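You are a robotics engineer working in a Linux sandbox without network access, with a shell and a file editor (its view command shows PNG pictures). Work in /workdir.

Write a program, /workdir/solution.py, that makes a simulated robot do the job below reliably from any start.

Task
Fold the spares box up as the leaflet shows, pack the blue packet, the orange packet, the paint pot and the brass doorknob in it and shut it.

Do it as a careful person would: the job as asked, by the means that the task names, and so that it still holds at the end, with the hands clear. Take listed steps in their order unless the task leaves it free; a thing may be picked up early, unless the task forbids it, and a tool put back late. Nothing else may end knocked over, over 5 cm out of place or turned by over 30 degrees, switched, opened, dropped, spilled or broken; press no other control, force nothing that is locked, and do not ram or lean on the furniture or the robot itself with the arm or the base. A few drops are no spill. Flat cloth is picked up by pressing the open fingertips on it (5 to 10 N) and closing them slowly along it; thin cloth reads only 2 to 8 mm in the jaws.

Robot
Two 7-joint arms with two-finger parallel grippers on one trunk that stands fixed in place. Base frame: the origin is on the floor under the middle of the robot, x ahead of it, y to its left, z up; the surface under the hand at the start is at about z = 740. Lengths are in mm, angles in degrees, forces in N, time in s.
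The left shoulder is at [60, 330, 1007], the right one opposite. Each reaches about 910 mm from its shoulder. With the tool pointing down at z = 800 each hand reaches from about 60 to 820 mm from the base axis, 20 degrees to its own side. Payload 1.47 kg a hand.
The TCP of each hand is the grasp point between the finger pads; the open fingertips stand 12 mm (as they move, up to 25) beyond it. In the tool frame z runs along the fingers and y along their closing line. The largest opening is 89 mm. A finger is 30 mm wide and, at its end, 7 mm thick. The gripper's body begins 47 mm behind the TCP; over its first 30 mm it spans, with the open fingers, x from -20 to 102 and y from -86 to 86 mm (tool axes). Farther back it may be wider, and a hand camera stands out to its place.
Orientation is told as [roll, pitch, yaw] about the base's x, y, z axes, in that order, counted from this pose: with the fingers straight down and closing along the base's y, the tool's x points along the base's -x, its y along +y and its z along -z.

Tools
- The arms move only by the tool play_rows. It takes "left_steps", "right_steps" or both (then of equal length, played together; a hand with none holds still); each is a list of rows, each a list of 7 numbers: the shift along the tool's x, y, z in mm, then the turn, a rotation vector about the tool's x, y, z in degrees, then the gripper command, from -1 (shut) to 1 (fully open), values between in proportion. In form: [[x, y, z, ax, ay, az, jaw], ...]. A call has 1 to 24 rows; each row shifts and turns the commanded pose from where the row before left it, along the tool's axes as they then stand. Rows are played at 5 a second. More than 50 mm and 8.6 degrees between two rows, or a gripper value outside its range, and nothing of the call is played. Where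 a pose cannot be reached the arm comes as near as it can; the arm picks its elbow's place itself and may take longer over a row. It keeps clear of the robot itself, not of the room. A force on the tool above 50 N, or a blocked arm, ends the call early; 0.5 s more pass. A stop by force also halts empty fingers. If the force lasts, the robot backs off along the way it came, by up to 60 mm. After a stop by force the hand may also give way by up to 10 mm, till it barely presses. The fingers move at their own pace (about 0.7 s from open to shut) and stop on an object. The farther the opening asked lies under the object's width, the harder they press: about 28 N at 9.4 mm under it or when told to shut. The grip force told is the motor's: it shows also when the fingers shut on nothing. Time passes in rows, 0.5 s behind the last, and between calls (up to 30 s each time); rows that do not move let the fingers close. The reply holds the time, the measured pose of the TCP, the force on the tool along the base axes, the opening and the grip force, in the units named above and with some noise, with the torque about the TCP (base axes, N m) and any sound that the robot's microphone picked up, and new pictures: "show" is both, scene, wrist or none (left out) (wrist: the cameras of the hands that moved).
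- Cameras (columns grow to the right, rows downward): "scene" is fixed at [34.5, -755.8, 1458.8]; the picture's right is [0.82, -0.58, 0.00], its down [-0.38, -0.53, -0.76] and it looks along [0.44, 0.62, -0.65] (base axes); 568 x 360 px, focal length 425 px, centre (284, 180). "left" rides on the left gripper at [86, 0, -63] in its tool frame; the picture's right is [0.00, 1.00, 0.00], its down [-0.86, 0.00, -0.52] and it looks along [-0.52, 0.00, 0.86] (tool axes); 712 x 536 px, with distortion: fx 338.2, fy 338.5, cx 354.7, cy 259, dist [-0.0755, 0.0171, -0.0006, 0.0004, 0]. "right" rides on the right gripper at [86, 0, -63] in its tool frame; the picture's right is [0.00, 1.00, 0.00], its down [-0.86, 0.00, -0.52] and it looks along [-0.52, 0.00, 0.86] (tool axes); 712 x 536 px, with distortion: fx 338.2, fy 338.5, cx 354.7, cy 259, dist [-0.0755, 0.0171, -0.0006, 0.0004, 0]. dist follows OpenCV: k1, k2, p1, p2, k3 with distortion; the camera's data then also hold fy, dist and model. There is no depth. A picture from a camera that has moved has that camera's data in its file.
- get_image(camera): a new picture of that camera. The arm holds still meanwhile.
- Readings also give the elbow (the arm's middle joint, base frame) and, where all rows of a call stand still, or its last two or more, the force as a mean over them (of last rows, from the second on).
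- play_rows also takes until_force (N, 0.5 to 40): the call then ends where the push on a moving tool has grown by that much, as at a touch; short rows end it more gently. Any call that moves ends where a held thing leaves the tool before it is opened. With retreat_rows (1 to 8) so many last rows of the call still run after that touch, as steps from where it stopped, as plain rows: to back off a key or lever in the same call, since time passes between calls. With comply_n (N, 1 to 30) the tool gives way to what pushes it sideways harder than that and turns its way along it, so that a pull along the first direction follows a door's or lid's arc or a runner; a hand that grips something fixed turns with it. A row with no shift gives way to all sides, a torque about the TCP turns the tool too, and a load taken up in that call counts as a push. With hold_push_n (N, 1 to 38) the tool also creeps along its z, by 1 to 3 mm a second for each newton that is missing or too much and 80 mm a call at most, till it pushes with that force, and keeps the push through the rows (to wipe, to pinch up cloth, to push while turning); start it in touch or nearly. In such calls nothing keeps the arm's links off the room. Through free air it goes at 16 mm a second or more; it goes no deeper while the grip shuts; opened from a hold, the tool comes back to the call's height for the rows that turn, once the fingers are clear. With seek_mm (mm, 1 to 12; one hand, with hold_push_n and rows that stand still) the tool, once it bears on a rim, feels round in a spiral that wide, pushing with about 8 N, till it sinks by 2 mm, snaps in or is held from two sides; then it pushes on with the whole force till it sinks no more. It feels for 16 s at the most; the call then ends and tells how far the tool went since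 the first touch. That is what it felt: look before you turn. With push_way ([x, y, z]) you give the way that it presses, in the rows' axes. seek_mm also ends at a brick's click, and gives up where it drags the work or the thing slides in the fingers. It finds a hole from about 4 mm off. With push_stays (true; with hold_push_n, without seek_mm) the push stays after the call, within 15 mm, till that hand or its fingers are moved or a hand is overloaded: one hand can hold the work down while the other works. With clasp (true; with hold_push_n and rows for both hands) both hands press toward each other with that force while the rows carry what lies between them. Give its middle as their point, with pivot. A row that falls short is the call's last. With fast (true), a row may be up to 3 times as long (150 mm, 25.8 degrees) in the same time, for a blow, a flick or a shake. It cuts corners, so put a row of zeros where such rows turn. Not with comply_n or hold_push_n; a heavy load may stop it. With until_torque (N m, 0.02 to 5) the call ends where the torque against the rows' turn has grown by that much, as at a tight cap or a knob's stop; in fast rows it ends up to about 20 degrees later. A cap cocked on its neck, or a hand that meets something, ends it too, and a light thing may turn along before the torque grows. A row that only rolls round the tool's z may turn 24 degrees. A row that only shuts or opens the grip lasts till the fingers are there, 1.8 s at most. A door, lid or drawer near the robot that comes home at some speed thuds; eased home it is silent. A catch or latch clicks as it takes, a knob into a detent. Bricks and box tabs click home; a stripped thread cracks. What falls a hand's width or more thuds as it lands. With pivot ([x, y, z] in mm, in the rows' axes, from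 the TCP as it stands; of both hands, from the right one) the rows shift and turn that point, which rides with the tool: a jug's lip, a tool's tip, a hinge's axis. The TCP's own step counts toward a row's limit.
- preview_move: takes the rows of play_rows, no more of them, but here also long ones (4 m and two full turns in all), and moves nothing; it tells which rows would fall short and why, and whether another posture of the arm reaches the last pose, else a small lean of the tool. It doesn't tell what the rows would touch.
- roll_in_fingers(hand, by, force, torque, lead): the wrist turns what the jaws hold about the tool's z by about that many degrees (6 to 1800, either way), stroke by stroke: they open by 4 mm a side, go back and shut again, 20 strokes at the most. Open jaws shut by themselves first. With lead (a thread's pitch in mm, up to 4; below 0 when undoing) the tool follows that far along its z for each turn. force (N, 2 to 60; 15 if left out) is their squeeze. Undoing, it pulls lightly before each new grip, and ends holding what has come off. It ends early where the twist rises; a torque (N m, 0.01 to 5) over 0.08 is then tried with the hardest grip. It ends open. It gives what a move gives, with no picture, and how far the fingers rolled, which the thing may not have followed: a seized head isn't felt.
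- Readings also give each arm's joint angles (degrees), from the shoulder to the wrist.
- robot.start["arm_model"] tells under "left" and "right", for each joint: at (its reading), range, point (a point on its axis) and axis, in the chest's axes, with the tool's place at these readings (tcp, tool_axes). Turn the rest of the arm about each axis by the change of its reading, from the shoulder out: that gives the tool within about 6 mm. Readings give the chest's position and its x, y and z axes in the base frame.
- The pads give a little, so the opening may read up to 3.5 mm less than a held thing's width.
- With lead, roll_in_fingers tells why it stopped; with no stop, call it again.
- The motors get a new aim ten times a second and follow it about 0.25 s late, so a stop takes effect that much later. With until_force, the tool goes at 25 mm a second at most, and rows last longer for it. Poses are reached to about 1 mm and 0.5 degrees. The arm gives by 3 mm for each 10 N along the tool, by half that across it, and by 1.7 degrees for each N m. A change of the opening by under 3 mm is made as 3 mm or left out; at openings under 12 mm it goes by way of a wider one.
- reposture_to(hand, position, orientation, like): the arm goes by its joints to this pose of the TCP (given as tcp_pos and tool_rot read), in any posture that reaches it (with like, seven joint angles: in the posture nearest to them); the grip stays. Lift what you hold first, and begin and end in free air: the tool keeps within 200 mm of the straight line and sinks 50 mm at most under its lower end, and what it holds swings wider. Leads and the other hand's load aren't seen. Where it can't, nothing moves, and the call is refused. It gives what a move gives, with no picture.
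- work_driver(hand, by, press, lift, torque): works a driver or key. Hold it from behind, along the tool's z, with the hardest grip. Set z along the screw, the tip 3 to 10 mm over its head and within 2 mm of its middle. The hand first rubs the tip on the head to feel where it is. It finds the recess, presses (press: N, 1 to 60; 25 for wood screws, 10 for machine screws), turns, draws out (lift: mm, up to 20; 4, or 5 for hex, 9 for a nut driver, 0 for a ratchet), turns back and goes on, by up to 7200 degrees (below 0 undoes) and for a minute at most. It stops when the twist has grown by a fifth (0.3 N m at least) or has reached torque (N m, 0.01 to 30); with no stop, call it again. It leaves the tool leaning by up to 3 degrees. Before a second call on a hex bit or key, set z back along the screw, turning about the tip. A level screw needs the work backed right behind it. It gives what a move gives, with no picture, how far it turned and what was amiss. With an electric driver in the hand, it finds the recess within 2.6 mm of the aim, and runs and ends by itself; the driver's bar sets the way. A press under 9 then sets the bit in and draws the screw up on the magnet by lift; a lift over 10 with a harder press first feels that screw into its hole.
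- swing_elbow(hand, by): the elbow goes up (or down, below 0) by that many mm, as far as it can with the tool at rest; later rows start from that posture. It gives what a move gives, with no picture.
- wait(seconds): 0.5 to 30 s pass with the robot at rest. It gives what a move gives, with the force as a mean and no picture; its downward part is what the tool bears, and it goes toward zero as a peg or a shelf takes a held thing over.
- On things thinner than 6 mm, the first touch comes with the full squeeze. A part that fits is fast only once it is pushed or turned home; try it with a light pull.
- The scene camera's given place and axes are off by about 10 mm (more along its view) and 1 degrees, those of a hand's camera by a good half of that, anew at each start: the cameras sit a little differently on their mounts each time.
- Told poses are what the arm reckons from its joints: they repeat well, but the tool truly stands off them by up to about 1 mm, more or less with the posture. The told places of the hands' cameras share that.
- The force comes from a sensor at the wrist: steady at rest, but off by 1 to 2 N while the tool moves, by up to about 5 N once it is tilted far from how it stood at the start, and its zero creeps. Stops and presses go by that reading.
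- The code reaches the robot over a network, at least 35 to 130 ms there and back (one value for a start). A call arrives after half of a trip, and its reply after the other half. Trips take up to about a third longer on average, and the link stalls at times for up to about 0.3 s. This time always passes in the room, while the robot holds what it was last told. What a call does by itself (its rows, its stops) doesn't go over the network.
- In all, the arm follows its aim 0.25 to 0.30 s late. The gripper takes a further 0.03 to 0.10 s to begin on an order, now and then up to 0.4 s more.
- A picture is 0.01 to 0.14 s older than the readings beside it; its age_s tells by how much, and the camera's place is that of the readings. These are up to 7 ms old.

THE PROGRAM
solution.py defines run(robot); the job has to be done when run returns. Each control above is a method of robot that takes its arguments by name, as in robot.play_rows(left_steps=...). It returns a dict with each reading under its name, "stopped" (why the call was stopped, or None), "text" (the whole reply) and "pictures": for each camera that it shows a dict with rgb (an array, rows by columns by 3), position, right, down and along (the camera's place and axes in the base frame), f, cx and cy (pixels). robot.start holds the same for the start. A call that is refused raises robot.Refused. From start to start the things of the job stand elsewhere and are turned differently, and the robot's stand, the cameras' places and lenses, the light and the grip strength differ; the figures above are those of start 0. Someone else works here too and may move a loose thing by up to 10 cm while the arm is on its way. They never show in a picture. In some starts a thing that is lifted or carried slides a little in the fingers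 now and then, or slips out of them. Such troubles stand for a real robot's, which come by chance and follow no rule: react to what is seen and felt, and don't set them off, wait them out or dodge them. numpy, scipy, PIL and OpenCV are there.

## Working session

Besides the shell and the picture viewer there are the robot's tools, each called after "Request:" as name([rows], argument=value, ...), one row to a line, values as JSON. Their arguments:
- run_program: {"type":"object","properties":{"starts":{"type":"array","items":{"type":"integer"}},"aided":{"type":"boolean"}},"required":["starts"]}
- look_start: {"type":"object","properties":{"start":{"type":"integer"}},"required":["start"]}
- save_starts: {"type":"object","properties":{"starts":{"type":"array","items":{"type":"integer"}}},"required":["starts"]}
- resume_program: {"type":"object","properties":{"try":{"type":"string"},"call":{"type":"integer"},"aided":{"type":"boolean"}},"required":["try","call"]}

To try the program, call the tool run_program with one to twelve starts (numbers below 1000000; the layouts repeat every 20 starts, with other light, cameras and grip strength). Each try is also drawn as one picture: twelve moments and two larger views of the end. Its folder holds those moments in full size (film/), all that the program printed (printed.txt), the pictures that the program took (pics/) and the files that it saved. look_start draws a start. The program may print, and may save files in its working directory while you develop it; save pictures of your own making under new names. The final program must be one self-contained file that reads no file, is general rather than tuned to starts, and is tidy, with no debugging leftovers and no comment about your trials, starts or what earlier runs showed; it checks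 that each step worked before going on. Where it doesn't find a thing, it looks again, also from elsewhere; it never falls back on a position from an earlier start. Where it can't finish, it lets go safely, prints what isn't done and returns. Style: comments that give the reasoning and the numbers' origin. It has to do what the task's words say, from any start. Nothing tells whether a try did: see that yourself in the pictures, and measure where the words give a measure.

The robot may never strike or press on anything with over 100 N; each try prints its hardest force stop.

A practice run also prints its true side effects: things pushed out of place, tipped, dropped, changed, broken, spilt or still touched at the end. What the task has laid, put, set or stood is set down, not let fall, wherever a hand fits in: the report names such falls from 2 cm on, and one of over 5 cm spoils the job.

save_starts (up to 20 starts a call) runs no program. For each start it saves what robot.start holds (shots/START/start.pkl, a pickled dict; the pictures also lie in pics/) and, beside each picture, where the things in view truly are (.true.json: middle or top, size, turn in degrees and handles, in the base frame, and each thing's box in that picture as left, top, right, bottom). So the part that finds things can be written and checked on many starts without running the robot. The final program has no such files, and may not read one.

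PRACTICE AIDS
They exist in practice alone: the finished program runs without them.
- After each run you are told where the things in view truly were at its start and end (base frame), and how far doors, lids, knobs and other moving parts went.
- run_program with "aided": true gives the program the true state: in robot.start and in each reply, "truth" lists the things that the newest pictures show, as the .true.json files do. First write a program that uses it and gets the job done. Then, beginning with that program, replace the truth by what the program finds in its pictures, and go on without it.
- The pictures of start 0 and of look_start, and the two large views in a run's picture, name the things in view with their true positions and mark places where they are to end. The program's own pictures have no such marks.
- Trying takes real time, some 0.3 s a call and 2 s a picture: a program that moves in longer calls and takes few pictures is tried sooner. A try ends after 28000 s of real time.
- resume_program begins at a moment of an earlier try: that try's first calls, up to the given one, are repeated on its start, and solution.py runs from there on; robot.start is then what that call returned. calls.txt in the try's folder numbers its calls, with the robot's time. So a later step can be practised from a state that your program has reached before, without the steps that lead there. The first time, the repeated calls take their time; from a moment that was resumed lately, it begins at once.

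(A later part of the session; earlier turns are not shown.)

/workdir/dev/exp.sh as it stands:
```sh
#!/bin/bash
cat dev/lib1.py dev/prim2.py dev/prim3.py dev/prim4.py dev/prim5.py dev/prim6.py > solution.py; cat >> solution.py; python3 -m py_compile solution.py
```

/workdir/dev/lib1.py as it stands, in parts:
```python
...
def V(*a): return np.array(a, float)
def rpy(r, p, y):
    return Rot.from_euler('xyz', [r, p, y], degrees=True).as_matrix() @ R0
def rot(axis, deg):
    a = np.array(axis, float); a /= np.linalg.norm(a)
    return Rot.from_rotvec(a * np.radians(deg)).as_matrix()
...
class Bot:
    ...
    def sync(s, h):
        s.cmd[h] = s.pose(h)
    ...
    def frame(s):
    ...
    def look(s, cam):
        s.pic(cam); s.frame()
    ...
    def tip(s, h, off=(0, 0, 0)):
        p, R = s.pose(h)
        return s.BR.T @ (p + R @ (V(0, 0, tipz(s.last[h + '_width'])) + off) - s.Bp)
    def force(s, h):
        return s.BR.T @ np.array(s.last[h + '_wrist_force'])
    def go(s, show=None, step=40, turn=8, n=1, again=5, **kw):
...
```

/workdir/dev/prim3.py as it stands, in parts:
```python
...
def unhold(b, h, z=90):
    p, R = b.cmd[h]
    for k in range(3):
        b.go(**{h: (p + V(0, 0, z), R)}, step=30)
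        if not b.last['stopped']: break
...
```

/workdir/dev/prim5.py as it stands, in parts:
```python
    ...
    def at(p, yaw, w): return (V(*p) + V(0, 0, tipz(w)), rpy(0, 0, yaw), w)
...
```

Request:
run_program(starts=[12], aided=true)

```text
start 12: the program ran to its end; ended at 9 s after 33 calls; force stops 0; side effects: none; picture: runs/037_start12/film.png
truly, at the start (base frame, mm): spares box middle [400.0, 136.0, 741.0], turned 23.0 degrees; blue packet middle [466.0, -208.0, 751.0], turned 70.0 degrees; spares box inside top [400.0, 138.0, 743.0], turned 23.0 degrees; orange packet middle [262.0, -276.0, 752.0], turned 84.0 degrees; paint pot middle [533.0, -169.0, 758.0], turned -161.0 degrees; brass doorknob middle [366.0, -118.0, 755.0], turned -68.0 degrees; spares box left side middle [298.0, 94.0, 741.0], turned to 0.0 degrees (shut 90.0, open 0.0); spares box front wall middle [445.0, 29.0, 741.0], turned to -0.0 degrees (shut 90.0, open 0.0); spares box left front ear middle [344.0, -15.0, 741.0], turned to -0.0 degrees (shut 90.0, open 0.0); spares box wall top middle [455.0, 4.0, 741.0], turned to -0.0 degrees (shut 90.0, open 0.0); spares box inner wall middle [466.0, -21.0, 741.0], turned to 0.0 degrees (shut 90.0, open 0.0); spares box right side middle [502.0, 179.0, 741.0], turned to 0.0 degrees (shut 90.0, open 0.0); spares box back wall middle [356.0, 243.0, 741.0], turned to -0.0 degrees (shut 90.0, open 0.0); spares box left back ear middle [254.0, 200.0, 741.0], turned to 0.0 degrees (shut 90.0, open 0.0); spares box right front ear middle [548.0, 71.0, 741.0], turned to -0.0 degrees (shut 90.0, open 0.0); spares box right back ear middle [458.0, 285.0, 741.0], turned to 0.0 degrees (shut 90.0, open 0.0)
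truly, at the end (base frame, mm): spares box middle [400.0, 136.0, 741.0], turned 23.0 degrees; blue packet middle [466.0, -208.0, 751.0], turned 70.0 degrees; spares box inside top [400.0, 138.0, 743.0], turned 23.0 degrees; orange packet middle [262.0, -276.0, 752.0], turned 84.0 degrees; paint pot middle [533.0, -169.0, 758.0], turned -161.0 degrees; brass doorknob middle [366.0, -118.0, 755.0], turned -68.0 degrees; spares box back wall middle [356.0, 243.0, 741.0], turned to -0.0 degrees (shut 90.0, open 0.0); spares box right back ear middle [458.0, 285.0, 741.0], turned to 0.0 degrees (shut 90.0, open 0.0); spares box right side middle [502.0, 179.0, 741.0], turned to 0.0 degrees (shut 90.0, open 0.0); spares box lid middle [313.0, 345.0, 741.0], turned to 0.0 degrees (shut 90.0, open 0.0); spares box right lid wing middle [405.0, 387.0, 741.0], turned to 0.0 degrees (shut 90.0, open 0.0); spares box left back ear middle [254.0, 200.0, 741.0], turned to 0.0 degrees (shut 90.0, open 0.0); spares box left side middle [298.0, 94.0, 741.0], turned to 0.0 degrees (shut 90.0, open 0.0); spares box left lid wing middle [219.0, 309.0, 741.0], turned to 0.0 degrees (shut 90.0, open 0.0); spares box front wall middle [445.0, 29.0, 741.0], turned to -0.0 degrees (shut 90.0, open 0.0); spares box lid flap middle [272.0, 443.0, 741.0], turned to 0.0 degrees (shut 90.0, open 0.0)
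truly, parts that move: spares box left side turns from 90 (shut) to 0 (open) degrees: 0 at the start, 0 to 0 on the way, 0 at the end; spares box front wall turns from 90 (shut) to 0 (open) degrees: -0 at the start, -0 to -0 on the way, -0 at the end; spares box left front ear turns from 90 (shut) to 0 (open) degrees: -0 at the start, -0 to -0 on the way, -0 at the end; spares box wall top turns from 90 (shut) to 0 (open) degrees: -0 at the start, -0 to -0 on the way, -0 at the end; spares box inner wall turns from 90 (shut) to 0 (open) degrees: 0 at the start, 0 to 0 on the way, 0 at the end; spares box right side turns from 90 (shut) to 0 (open) degrees: 0 at the start, 0 to 0 on the way, 0 at the end; spares box back wall turns from 90 (shut) to 0 (open) degrees: -0 at the start, -0 to -0 on the way, -0 at the end; spares box left back ear turns from 90 (shut) to 0 (open) degrees: 0 at the start, 0 to 0 on the way, 0 at the end
left 2.2 [27.1, -24.5, -12.3, 138.0, -5.5, 66.1, -72.0] [400.2, 250.4, 979.6] [0.1, 0.1, 89.9]
right 5.9 [13.2, -24.1, 0.1, 138.3, -0.1, 65.7, 13.4] [399.5, -250.0, 979.6] [0.1, 0.1, 180.0]
every row is in reach
left 180 0 50 {0: None, 100: None, 200: 170, 300: 230, 380: 220}
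left 180 -18 50 {0: None, 100: None, 200: 250, 300: 300, 380: 290}
left 90 0 0 {0: None, 100: None, 200: 160, 300: 220, 380: 220}
left 90 0 52 {0: None, 100: None, 200: 160, 300: 220, 380: 220}
left 270 0 52 {0: None, 100: None, 200: 300, 300: 300, 380: 300}
right 90 0 0 {-120: None, -20: None}
right 90 0 52 {-120: None, -20: None}
right 180 0 70 {-120: None, -20: None}
```

```bash
cd /workdir; cat >> dev/prim6.py <<'EOF'
def home(b):
    for h, p, y, like in (('left', [400, 250, 980], 90, [13, -20, 0, 125, 0, 75, -77]), ('right', [400, -250, 980], 180, [13, -20, 0, 125, 0, 75, 13])):
        b.last = b.r.reposture_to(hand=h, position=p, orientation=[0, 0, y], like=like); b.sync(h)
def drag(b, goals, err=0, lean=35, f=8):
    R = rot(X, lean) @ rpy(0, 0, 270); off = (-15, 0, 0)
    P = lambda y, z: b.at((0, -84.75 + y, z), R, 89, off)
    b.go(right=b.at((0, -100, 120), rpy(0, 0, 180), 89)); b.go(right=b.at((0, -100, 120), rpy(0, 0, 270), 89))
    b.go(right=[P(err, 60), P(err, 8)]); b.look('right')
    f0 = b.force('right')
    b.go(right=P(err, -3), step=1.5, until_force=3); b.sync('right'); print('touch', b.tip('right', off).round(1), (b.force('right') - f0).round(1))
    for x, y, yaw in goals:
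        p0, R0_ = b.cmd['right']; c0 = b.Bp.copy(); y0 = b.yaw
        path = []
        n = int(max(np.hypot(x - c0[0], y - c0[1]) / 20, abs(yaw - y0) / 3)) + 1
        for k in range(1, n + 1):
            Q = rot(Z, (yaw - y0) * k / n); c = c0 + (V(x, y, 740) - c0) * k / n
            path.append((c + Q @ (p0 - c0), Q @ R0_, 89))
        b.go(right=path, hold_push_n=f, push_way=[float(v) for v in R.T @ V(0, 0, -1)], show='wrist'); b.sync('right'); b.frame()
        print((x, y, yaw), b.Bp.round(1), round(b.yaw, 1), b.tip('right', off).round(1), (b.force('right') - f0).round(1))
    unhold(b, 'right', 60); b.look('right'); print(b.Bp.round(1), round(b.yaw, 1))
EOF
dev/exp.sh <<'EOF'
def run(robot):
    np.set_printoptions(suppress=True)
    b = Bot(robot); home(b); b.look('scene'); print(b.Bp.round(1), b.yaw)
    b.go(left=(V(350, 420, 980), rpy(0, 0, 90), 40))
    x, y = b.Bp[:2]
    drag(b, [(x, y + 60, b.yaw / 2), (x - 30, y + 100, 0), (x, y + 30, 0)], err=2 if b.yaw > 0 else -2)
EOF
```

```text
(no output)
```

Request:
run_program(starts=[12,13], aided=true)

```text
start 12: the program ran to its end; ended at 24 s after 14 calls; force stops 0; side effects: none; picture: runs/038_start12/film.png
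truly, at the start (base frame, mm): spares box middle [400.0, 136.0, 741.0], turned 23.0 degrees; blue packet middle [466.0, -208.0, 751.0], turned 70.0 degrees; spares box inside top [400.0, 138.0, 743.0], turned 23.0 degrees; orange packet middle [262.0, -276.0, 752.0], turned 84.0 degrees; paint pot middle [533.0, -169.0, 758.0], turned -161.0 degrees; brass doorknob middle [366.0, -118.0, 755.0], turned -68.0 degrees; spares box left side middle [298.0, 94.0, 741.0], turned to 0.0 degrees (shut 90.0, open 0.0); spares box front wall middle [445.0, 29.0, 741.0], turned to -0.0 degrees (shut 90.0, open 0.0); spares box left front ear middle [344.0, -15.0, 741.0], turned to -0.0 degrees (shut 90.0, open 0.0); spares box wall top middle [455.0, 4.0, 741.0], turned to -0.0 degrees (shut 90.0, open 0.0); spares box inner wall middle [466.0, -21.0, 741.0], turned to 0.0 degrees (shut 90.0, open 0.0); spares box right side middle [502.0, 179.0, 741.0], turned to 0.0 degrees (shut 90.0, open 0.0); spares box back wall middle [356.0, 243.0, 741.0], turned to -0.0 degrees (shut 90.0, open 0.0); spares box left back ear middle [254.0, 200.0, 741.0], turned to 0.0 degrees (shut 90.0, open 0.0); spares box right front ear middle [548.0, 71.0, 741.0], turned to -0.0 degrees (shut 90.0, open 0.0); spares box right back ear middle [458.0, 285.0, 741.0], turned to 0.0 degrees (shut 90.0, open 0.0)
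truly, at the end (base frame, mm): spares box middle [385.0, 182.0, 742.0], turned 9.0 degrees; blue packet middle [466.0, -208.0, 751.0], turned 70.0 degrees; spares box inside top [384.0, 184.0, 743.0], turned 9.0 degrees; orange packet middle [262.0, -276.0, 752.0], turned 84.0 degrees; paint pot middle [533.0, -169.0, 758.0], turned -161.0 degrees; brass doorknob middle [366.0, -118.0, 755.0], turned -68.0 degrees; spares box front wall middle [403.0, 68.0, 742.0], turned to 0.0 degrees (shut 90.0, open 0.0); spares box wall top middle [408.0, 41.0, 742.0], turned to 0.0 degrees (shut 90.0, open 0.0); spares box inner wall middle [412.0, 14.0, 742.0], turned to 0.0 degrees (shut 90.0, open 0.0); spares box left side middle [276.0, 164.0, 742.0], turned to 0.0 degrees (shut 90.0, open 0.0); spares box left front ear middle [295.0, 48.0, 742.0], turned to 0.0 degrees (shut 90.0, open 0.0); spares box right side middle [494.0, 200.0, 742.0], turned to 0.0 degrees (shut 90.0, open 0.0); spares box right front ear middle [513.0, 84.0, 742.0], turned to 0.0 degrees (shut 90.0, open 0.0); spares box back wall middle [366.0, 296.0, 742.0], turned to -0.0 degrees (shut 90.0, open 0.0); spares box left back ear middle [257.0, 278.0, 742.0], turned to 0.0 degrees (shut 90.0, open 0.0); spares box right back ear middle [475.0, 314.0, 742.0], turned to 0.0 degrees (shut 90.0, open 0.0)
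truly, parts that move: spares box left side turns from 90 (shut) to 0 (open) degrees: 0 at the start, 0 to 0 on the way, 0 at the end; spares box front wall turns from 90 (shut) to 0 (open) degrees: -0 at the start, -0 to -0 on the way, 0 at the end; spares box left front ear turns from 90 (shut) to 0 (open) degrees: -0 at the start, -0 to -0 on the way, 0 at the end; spares box wall top turns from 90 (shut) to 0 (open) degrees: -0 at the start, -0 to -0 on the way, 0 at the end; spares box inner wall turns from 90 (shut) to 0 (open) degrees: 0 at the start, 0 to 0 on the way, 0 at the end; spares box right side turns from 90 (shut) to 0 (open) degrees: 0 at the start, 0 to 0 on the way, 0 at the end; spares box back wall turns from 90 (shut) to 0 (open) degrees: -0 at the start, -0 to -0 on the way, -0 at the end; spares box left back ear turns from 90 (shut) to 0 (open) degrees: 0 at the start, 0 to 0 on the way, 0 at the end
[400.3 136.5 740. ] 22.705362644286495
touch [ -0.9 -82.7   2.9] [0.3 0.1 0.3]
(np.float64(400.29843670678986), np.float64(196.4672361652652), np.float64(11.352681322143248)) [394.4 176.2 740. ] 19.3 [  0.8 -65.3   2.6] [-1.2 -3.2  7.6]
(np.float64(370.29843670678986), np.float64(236.4672361652652), 0) [369.4 216.4 740. ] 13.1 [ -6.7 -44.6   2.8] [ 1.  -3.2  8.5]
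(np.float64(400.29843670678986), np.float64(166.4672361652652), 0) [384.8 182.1 740. ] 9.3 [ -3.7 -56.    2.8] [-0.4  3.2  8.8]
[384.8 182.  740. ] 9.3

start 13: the program ran to its end; ended at 23 s after 15 calls; force stops 0; side effects: none; picture: runs/038_start13/film.png
truly, at the start (base frame, mm): spares box middle [386.0, 21.0, 741.0], turned -28.0 degrees; blue packet middle [297.0, -275.0, 751.0], turned -37.0 degrees; spares box inside top [387.0, 22.0, 743.0], turned -28.0 degrees; orange packet middle [396.0, -316.0, 752.0], turned -40.0 degrees; paint pot middle [446.0, -419.0, 758.0], turned 16.0 degrees; brass doorknob middle [564.0, -181.0, 755.0], turned 78.0 degrees; spares box right side middle [483.0, -32.0, 741.0], turned to 0.0 degrees (shut 90.0, open 0.0); spares box right back ear middle [538.0, 70.0, 741.0], turned to 0.0 degrees (shut 90.0, open 0.0); spares box back wall middle [441.0, 123.0, 741.0], turned to -0.0 degrees (shut 90.0, open 0.0); spares box right front ear middle [428.0, -135.0, 741.0], turned to -0.0 degrees (shut 90.0, open 0.0); spares box front wall middle [331.0, -81.0, 741.0], turned to -0.0 degrees (shut 90.0, open 0.0); spares box left side middle [289.0, 73.0, 741.0], turned to 0.0 degrees (shut 90.0, open 0.0); spares box left back ear middle [343.0, 175.0, 741.0], turned to 0.0 degrees (shut 90.0, open 0.0); spares box right lid wing middle [583.0, 175.0, 741.0], turned to 0.0 degrees (shut 90.0, open 0.0); spares box wall top middle [318.0, -105.0, 741.0], turned to -0.0 degrees (shut 90.0, open 0.0); spares box lid middle [493.0, 220.0, 741.0], turned to 0.0 degrees (shut 90.0, open 0.0)
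truly, at the end (base frame, mm): spares box middle [392.0, 61.0, 742.0], turned -7.0 degrees; blue packet middle [297.0, -275.0, 751.0], turned -37.0 degrees; spares box inside top [393.0, 63.0, 743.0], turned -7.0 degrees; orange packet middle [396.0, -316.0, 752.0], turned -40.0 degrees; paint pot middle [446.0, -419.0, 758.0], turned 16.0 degrees; brass doorknob middle [564.0, -181.0, 755.0], turned 78.0 degrees; spares box front wall middle [377.0, -54.0, 741.0], turned to -0.0 degrees (shut 90.0, open 0.0); spares box wall top middle [374.0, -81.0, 741.0], turned to 0.0 degrees (shut 90.0, open 0.0); spares box inner wall middle [370.0, -108.0, 742.0], turned to 0.0 degrees (shut 90.0, open 0.0); spares box left front ear middle [268.0, -41.0, 742.0], turned to 0.0 degrees (shut 90.0, open 0.0); spares box left side middle [283.0, 75.0, 742.0], turned to 0.0 degrees (shut 90.0, open 0.0); spares box right front ear middle [487.0, -70.0, 742.0], turned to 0.1 degrees (shut 90.0, open 0.0); spares box right side middle [502.0, 47.0, 742.0], turned to 0.1 degrees (shut 90.0, open 0.0); spares box back wall middle [407.0, 176.0, 741.0], turned to -0.0 degrees (shut 90.0, open 0.0); spares box left back ear middle [298.0, 189.0, 742.0], turned to 0.0 degrees (shut 90.0, open 0.0); spares box right back ear middle [517.0, 161.0, 742.0], turned to 0.0 degrees (shut 90.0, open 0.0)
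truly, parts that move: spares box right side turns from 90 (shut) to 0 (open) degrees: 0 at the start, 0 to 0.1 on the way, 0.1 at the end; spares box right back ear turns from 90 (shut) to 0 (open) degrees: 0 at the start, 0 to 0 on the way, 0 at the end; spares box back wall turns from 90 (shut) to 0 (open) degrees: -0 at the start, -0 to -0 on the way, -0 at the end; spares box right front ear turns from 90 (shut) to 0 (open) degrees: -0 at the start, -0 to 0.1 on the way, 0.1 at the end; spares box front wall turns from 90 (shut) to 0 (open) degrees: -0 at the start, -0 to -0 on the way, -0 at the end; spares box left side turns from 90 (shut) to 0 (open) degrees: 0 at the start, 0 to 0 on the way, 0 at the end; spares box left back ear turns from 90 (shut) to 0 (open) degrees: 0 at the start, 0 to 0 on the way, 0 at the end; spares box right lid wing turns from 90 (shut) to 0 (open) degrees: 0 at the start, 0 to 0 on the way, 0 at the end
[386.   20.6 740. ] -28.29165671168498
touch [  0.7 -86.    1. ] [-0.2 -0.   0.8]
(np.float64(386.0), np.float64(80.6), np.float64(-14.14582835584249)) [392.4  67.6 740. ] -21.0 [  0.5 -77.6   1.8] [-0.1 -3.1  6.6]
(np.float64(356.0), np.float64(120.6), 0) [387.9 101.4 740. ] -17.7 [-10.5 -64.7   0.4] [ 0.8 -2.1  5.6]
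(np.float64(386.0), np.float64(50.6), 0) [392.3  61.9 740. ] -7.3 [ -9.3 -71.8   1.6] [-2.9  3.6 10.7]
[392.3  61.  740. ] -7.4
```

```bash
cd /workdir; for r in 020_start18 020_start24 020_start4 021_start4 027_start12 027_start13; do echo == $r; head -12 runs/$r/printed.txt | cut -c1-200; done; sed -n '/^def run/,$p' runs/027_start12/solution.py
```

```text
== 020_start18
frame [348.8 134.6 740. ] -0.5
  brace None [0. 0. 0.] bias [ 0.1 -0.4  0.1] net [-2.4 -8.6 25.3] [  0.2 -39.9   9.5] None
  brace (4, 0) [ 0.9 -4.8  0. ] bias [ 0.1 -0.4  0.1] net [-1.5  5.  23.9] [  0.4 -40.1   9.9] None
  du 0.4 dz 0.2
  pre 4.5 [49.  -0.1  1.2] [5.8 0.9 0.4] [-1.   1.9 24.4] 1.0
  level [46.8 -0.3  0.2] [ 6.1 -0.  -1.3] [-1.7  1.1 24.6] 6.1
  top [-33.9  -1.8  18.5] [ 1.6  1.  10.4] [-1.9  0.8 24.5] 154.6
[36.1]  right back ear=-57.5 right front ear=-57.6 box [348.0, 134.0, 741.0] 0.0 0
  !! ['stopped in row 3 (left hand): the held thing left the tool; the commanded pose is now the measured one']
  rest [25.1  0.2 74.3] [-0.4 -0.  -0.3] [-1.5  1.1 24.2] 87.9
[39.2]  right front ear=-25.9 right back ear=-25.9 box [348.0, 134.0, 741.0] 0.0 0
frame [347.6 134.4 740. ] 0.29
== 020_start24
frame [361.1  74.1 740. ] 2.58
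  brace None [0. 0. 0.] bias [ 0.   0.1 -0.1] net [-5.7 -5.2 24.3] [  0.3 -39.5   9.7] None
  brace (4, 0) [-1.  -2.9  0. ] bias [ 0.   0.1 -0.1] net [-3.7  0.1 23.8] [  0.1 -39.6  10. ] None
  du 0.1 dz 0.3
  pre 3.5 [49.5  0.3  0.8] [ 6.5  0.2 -0.3] [-4.  -0.  23.9] 0.4
  level [47.5  0.1  0.2] [ 4.5  0.8 -0.1] [-3.7  0.3 23.4] 5.6
  top [-32.8  -1.6  18.6] [ 4.   1.1 10. ] [-4.  -0.  23.9] 153.1
[34.1]  right back ear=-52.5 right front ear=-52.5 box [360.0, 74.0, 741.0] 3.0 0
  !! ['stopped in row 4 (left hand): the held thing left the tool; the commanded pose is now the measured one']
  rest [24.6 -0.1 75.5] [-0.1 -0.2 -0.2] [-3.7 -0.1 24.3] 87.3
[37.4]  right front ear=-22.9 right back ear=-22.9 box [360.0, 74.0, 741.0] 3.0 0
frame [360.5  74.3 740. ] 2.94
== 020_start4
frame [361.1  74.1 740. ] 2.58
  brace None [0. 0. 0.] bias [-0.7 -0.3 -1.8] net [-4.3 -5.8 26.2] [  0.7 -39.9   9.4] None
  brace (4, 0) [-0.1 -3.2  0. ] bias [-0.7 -0.3 -1.8] net [-3.7 -0.6 24.5] [  0.6 -39.9   9.6] None
  du 0.8 dz 0.3
  pre 3.5 [50.5  0.5  1.4] [ 6.7  0.4 -0.4] [-5.   0.  24.3] 0.8
  level [48.1  0.1  0.4] [ 5.2 -0.2 -1. ] [-5.3  0.3 24.5] 5.3
  top [-33.2  -1.3  18.3] [1.9 2.7 9.8] [-5.1  0.2 24.5] 154.9
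[35.1]  right back ear=-58.7 right front ear=-58.8 box [361.0, 74.0, 741.0] 3.0 0
  !! ['stopped in row 4 (left hand): the held thing left the tool; the commanded pose is now the measured one']
  rest [25.8  0.5 75. ] [-0.2  0.1  0.1] [-4.5  0.5 24. ] 88.1
[38.2]  right front ear=-26.6 right back ear=-26.6 box [361.0, 74.0, 741.0] 3.0 0
frame [360.7  74.5 740. ] 2.95
== 021_start4
frame [363.   72.6 740. ] 3.07
[131.2] nudge r tip [ 61.2 -49.9  36.7] F [ 0.9 -0.5  0. ] w 52.0 | right side=90.6 left side=87.3 box [363.0, 73.0, 741.0] 3.0 0
[132.6]  right back ear=83.1 right front ear=74.1 right side=88.7 left back ear=-13.7 left side=87.3 left front ear=74.9 box [363.0, 73.0, 741.0] 3.0 0
[135.9] nudge r tip [-60.7 -49.9  36.8] F [-2.2  0.8 -0.4] w 52.4 | left side=92.0 right side=88.7 box [363.0, 72.0, 741.0] 3.0 0
[137.2]  right back ear=83.1 left front ear=74.9 left side=91.9 left back ear=-13.7 right side=88.7 right front ear=74.1 box [363.0, 72.0, 741.0] 3.0 0
frame [363.4  72.4 740. ] 2.89
  du 4.0 dz 0.2
  pre 6.6 [101.9   0.2   0.3] [5.8 0.3 0.8] [-1.1 -2.2 25.1] -0.0
  level [ 1.01e+02  1.00e-01 -2.00e-01] [ 5.5 -0.3  0.2] [-1.3 -2.4 25. ] 1.5
frame [363.6  72.6 740. ] 2.89
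[159] 84 tip 27.4 89.5 F 1.6 0.1 w 30.0 76.2 8.3 7.3 86.8 86.4 81.6 80.0 [364.0, 73.0, 741.0]
[160] 0 tip 20.6 92.6 F 1.3 -0.2 w 30.0 82.1 6.8 6.0 88.0 87.8 81.6 80.0 [364.0, 73.0, 741.0]
== 027_start12
  !! ['right hand out of reach, approached as far as the arm can: row 15 (row 15: joint 7 at its end (1 is at the shoulder); short by 18.0 mm and 5.0 degrees)']
  !! ['right hand out of reach, approached as far as the arm can: row 1 (row 1: joint 7 at its end (1 is at the shoulder); short by 33.0 mm and 5.0 degrees)']
  !! ['right hand out of reach, approached as far as the arm can: row 1 (row 1: joint 1, 7 at its end (1 is at the shoulder); short by 33.0 mm and 4.0 degrees)']
  !! ['right hand out of reach, approached as far as the arm can: row 1 (row 1: joint 7 at its end (1 is at the shoulder); short by 34.0 mm and 4.0 degrees)']
t: 7.7
left_tcp_pos: [312.3, 344.8, 879.4]
left_tool_rot: [0.0, -0.1, 100.2]
left_wrist_force: [-0.5
[7.7] down l tip [ -0.7 226.2 118.5] F [-0.3  0.7  0.1] w 60.0 | r tip [  -9.8 -111.6  203.3] F [-0.1  0.   0.2] w 60.0 |  box [400.0, 136.0, 741.0] 23.0 0
[9.9] (0, 30) l tip [ 11.5 253.8  79.9] F [0.2 0.4 0.2] w 60.0 | r tip [  1.1 -83.4 163.2] F [-0.  -0.3 -0.1] w 60.0 |  box [400.0, 136.0, 741.0] 23.0 0
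  !! ['right hand out of reach, approached as far as the arm can: row 7 (row 7: joint 7 at its end (1 is at the shoulder); short by 1.0 mm and 0.0 degrees)']
[12.0] (0, -30) l tip [  1.6 229.3  46.2] F [0.3 0.2 0.3] w 60.0 | r tip [  -9.3 -109.   128.2] F [-0.1 -0.2  0.3] w 60.0 |  box [400.0, 136.0, 741.0] 23.0 0
== 027_start13
t: 7.5
left_tcp_pos: [493.7, 219.1, 763.0]
left_tool_rot: [0.0, 0.1, 61.8]
left_wrist_force: [-4.8, 
[7.5] down l tip [  0.9 225.6   2.5] F [-4.7 -1.3 13.3] w 62.0 | r tip [  0.8 -30.1   2.2] F [-1.6 -4.3 13.1] w 61.6 |  box [386.0, 21.0, 741.0] -28.0 0
[9.7] (0, 30) l tip [ -9.7 249.9   2.4] F [ 0.9 -4.7 11. ] w 61.2 | r tip [-11.3  -4.2   1.8] F [ 1.8 -5.  10.6] w 61.6 |  box [389.0, 45.0, 741.0] -29.0 0
[12.5] (0, -30) l tip [  1.9 229.8   1.9] F [-3.   4.4 10.6] w 61.6 | r tip [ -0.6 -25.7   1.4] F [-1.9  2.6 11.4] w 61.2 |  box [389.0, 24.0, 741.0] -29.0 0
[14.1] (-20, 0) l tip [-10.8 220.    2.1] F [ 3.8  3.7 10.4] w 61.6 | r tip [-13.2 -35.3   1.6] F [ 4.   1.9 12.3] w 60.8 |  box [378.0, 20.0, 741.0] -29.0 0
[16.9] (20, 0) l tip [  1.7 225.1   2.6] F [-2.7 -2.4 10.5] w 60.4 | r tip [  0.3 -29.7   2. ] F [-3.3 -3.6 12.9] w 60.8 |  box [385.0, 22.0, 741.0] -29.0 0
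[22.7] turn l tip [ 10.  223.8   2. ] F [ 6.1 -4.2 12.7] w 61.2 | r tip [  0.1 -27.1   2.5] F [-2.1  4.1  9.9] w 60.0 |  box [385.0, 21.0, 741.0] -24.0 0
def run(robot):
    b = Bot(robot); b.last['truth'] = robot.start['truth']; b.frame()
    b.go(left=yawpath(b, 'left', b.at((0, 226, 200), R0)[0], 0, 90, 60), right=yawpath(b, 'right', b.at((0, -100, 200), R0)[0], 0, 90, 60))
    P = {'left': ((0, 226), 90), 'right': ((0, -30), 90)}
    def T(z): return {h: b.at((*p, z), rpy(0, 0, y), 60) for h, (p, y) in P.items()}
    b.go(**T(60)); b.go(**T(7)); b.go(**T(7), n=4, hold_push_n=12); print(b.last['text'][:100])
    b.sync('left'); b.sync('right'); b.say('down', only='none')
    for d in ((0, 30), (0, -30), (-20, 0), (20, 0)):
        b.go(**{h: (b.cmd[h][0] + V(*d, 0), b.cmd[h][1]) for h in P}, step=4, hold_push_n=12, show='wrist'); b.say(d, only='none')
        for h in P: b.cmd[h][0][2] = b.pose(h)[0][2]
    b.Bp = b.Bp + V(0, 0, 0); b.BR = rot(Z, b.yaw * 0.3)
    b.go(**T(3), step=4, hold_push_n=12, show='wrist'); b.say('turn', only='none')
```

```bash
cd /workdir; python3 - <<'E'
import cv2, numpy as np
ims=[cv2.imread(f'shots/{s}/pics/000_{h}.png') for s,h in ((2,'right'),(7,'right'),(12,'right'),(6,'left'))]
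cv2.imwrite('a.png', np.vstack([np.hstack(ims[:2]),np.hstack(ims[2:])]))
E
cat shots/2/pics/000_right.json
```

```text
{"position": [357.0, -134.2, 1090.8], "right": [0.0009, 1.0, 0.001], "down": [0.8563, -0.0013, 0.5165], "along": [0.5165, 0.0003, -0.8563], "f": 338.2, "cx": 354.7, "cy": 259.0, "fy": 338.5, "dist": [-0.0755, 0.0171, -0.0006, 0.0004, 0], "model": "radial", "age_s": 0.049}
```

View /workdir/a.png

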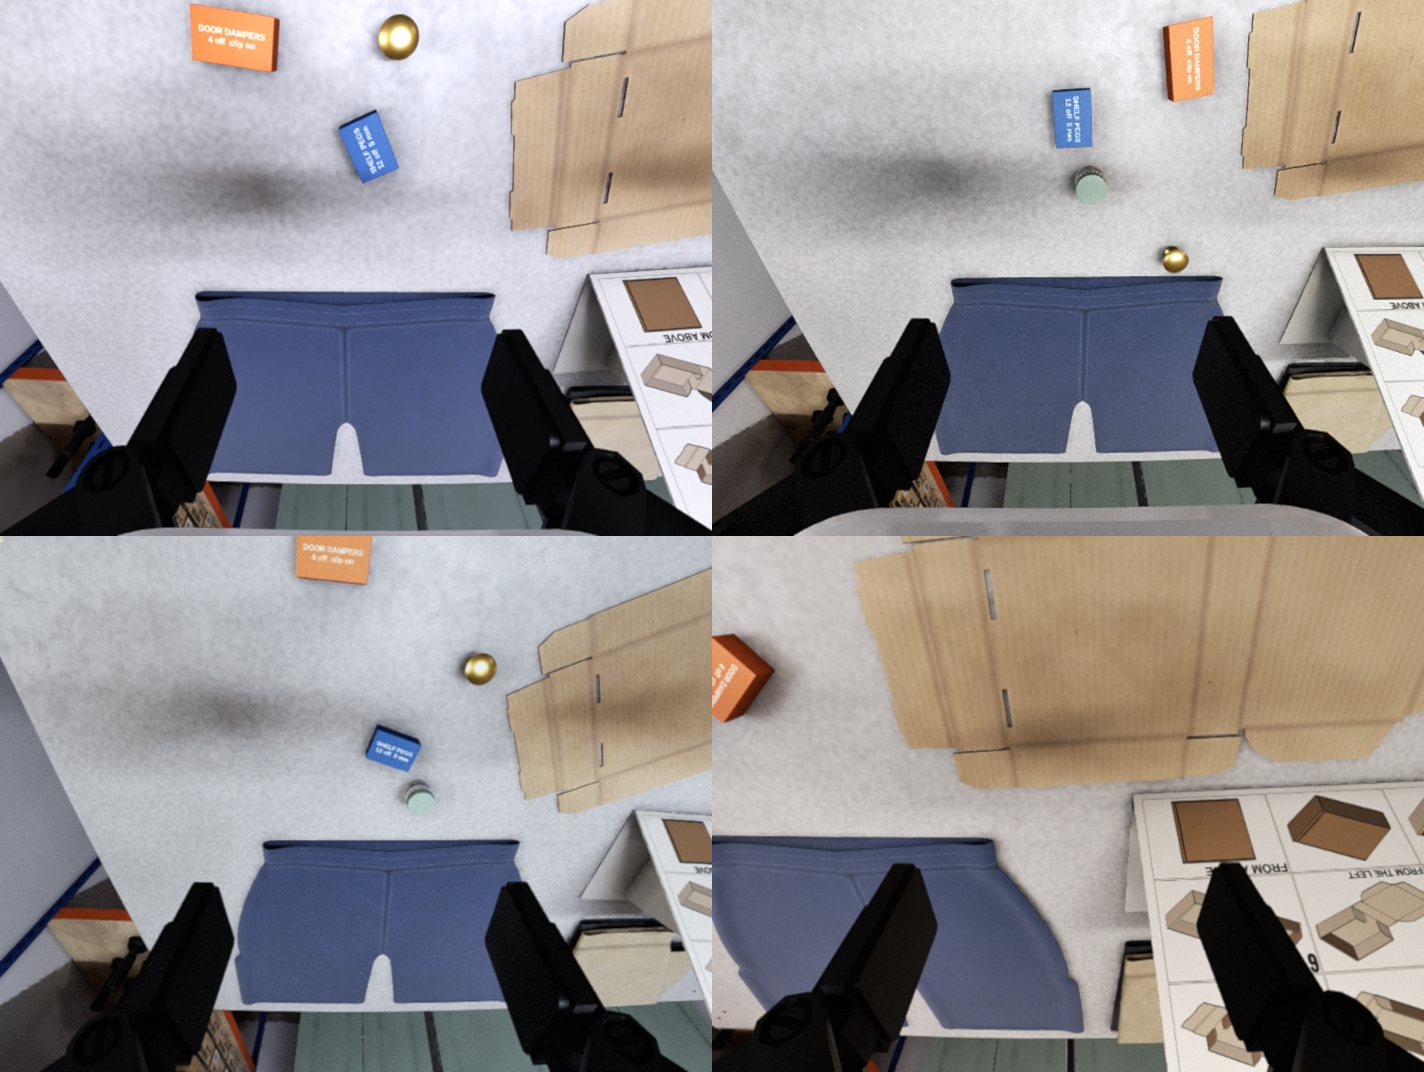

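```bash
cd /workdir; ls runs/022_start4/pics/*.png | xargs -n1 basename | tr '\n' ' '; echo; ls runs/026_start4/pics/*.png | xargs -n1 basename | tr '\n' ' ' ; echo; ls runs/034_start4/pics/*.png | xargs -n1 basename | tr '\n' ' '; echo;  ls runs/036_start4/pics/*right.png | xargs -n1 basename | tr '\n' ' '
```

```text
000_left.png 000_right.png 000_scene.png 023_left.png 024_left.png 026_left.png 031_left.png 047_left.png 048_left.png 050_left.png 059_left.png 067_left.png 075_left.png 082_right.png 090_right.png 094_right.png 107_right.png 108_right.png 109_right.png 110_right.png 111_right.png 113_right.png 114_right.png 115_right.png 116_right.png 117_right.png 
142_right.png 144_right.png 145_right.png 153_left.png 153_right.png 154_left.png 154_right.png 155_left.png 155_right.png 156_left.png 156_right.png 157_left.png 157_right.png 159_left.png 159_right.png 169_left.png 170_scene.png 
216_left.png 217_left.png 231_left.png 232_left.png 236_right.png 237_right.png 249_right.png 261_right.png 262_scene.png 273_right.png 274_scene.png 285_right.png 
324_right.png 326_right.png 328_right.png 330_right.png 332_right.png 344_right.png 
```

```bash
cd /workdir; cat > dev/mont.py <<'E'
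import sys, cv2, numpy as np
def mont(files, cols=3, scale=0.7, out='a.png'):
    ims=[]
    for f in files:
        im=cv2.imread(f); im=cv2.resize(im,(int(712*scale),int(536*scale)),interpolation=cv2.INTER_AREA)
        cv2.putText(im,f.split('/')[-1][:-4] if 'runs' not in f else f.split('/')[1]+' '+f.split('/')[-1][:-4],(4,14),0,.45,(0,0,255),1); ims.append(im)
    while len(ims)%cols: ims.append(ims[0]*0)
    cv2.imwrite(out,np.vstack([np.hstack(ims[i:i+cols]) for i in range(0,len(ims),cols)]))
if __name__=='__main__': mont(sys.argv[3:],int(sys.argv[1]),float(sys.argv[2]))
E
python3 dev/mont.py 3 0.7 runs/022_start4/pics/{024_left,059_left,075_left,090_right,117_right}.png runs/026_start4/pics/145_right.png runs/034_start4/pics/{236_right,285_right}.png runs/036_start4/pics/344_right.png
```

```text
(no output)
```

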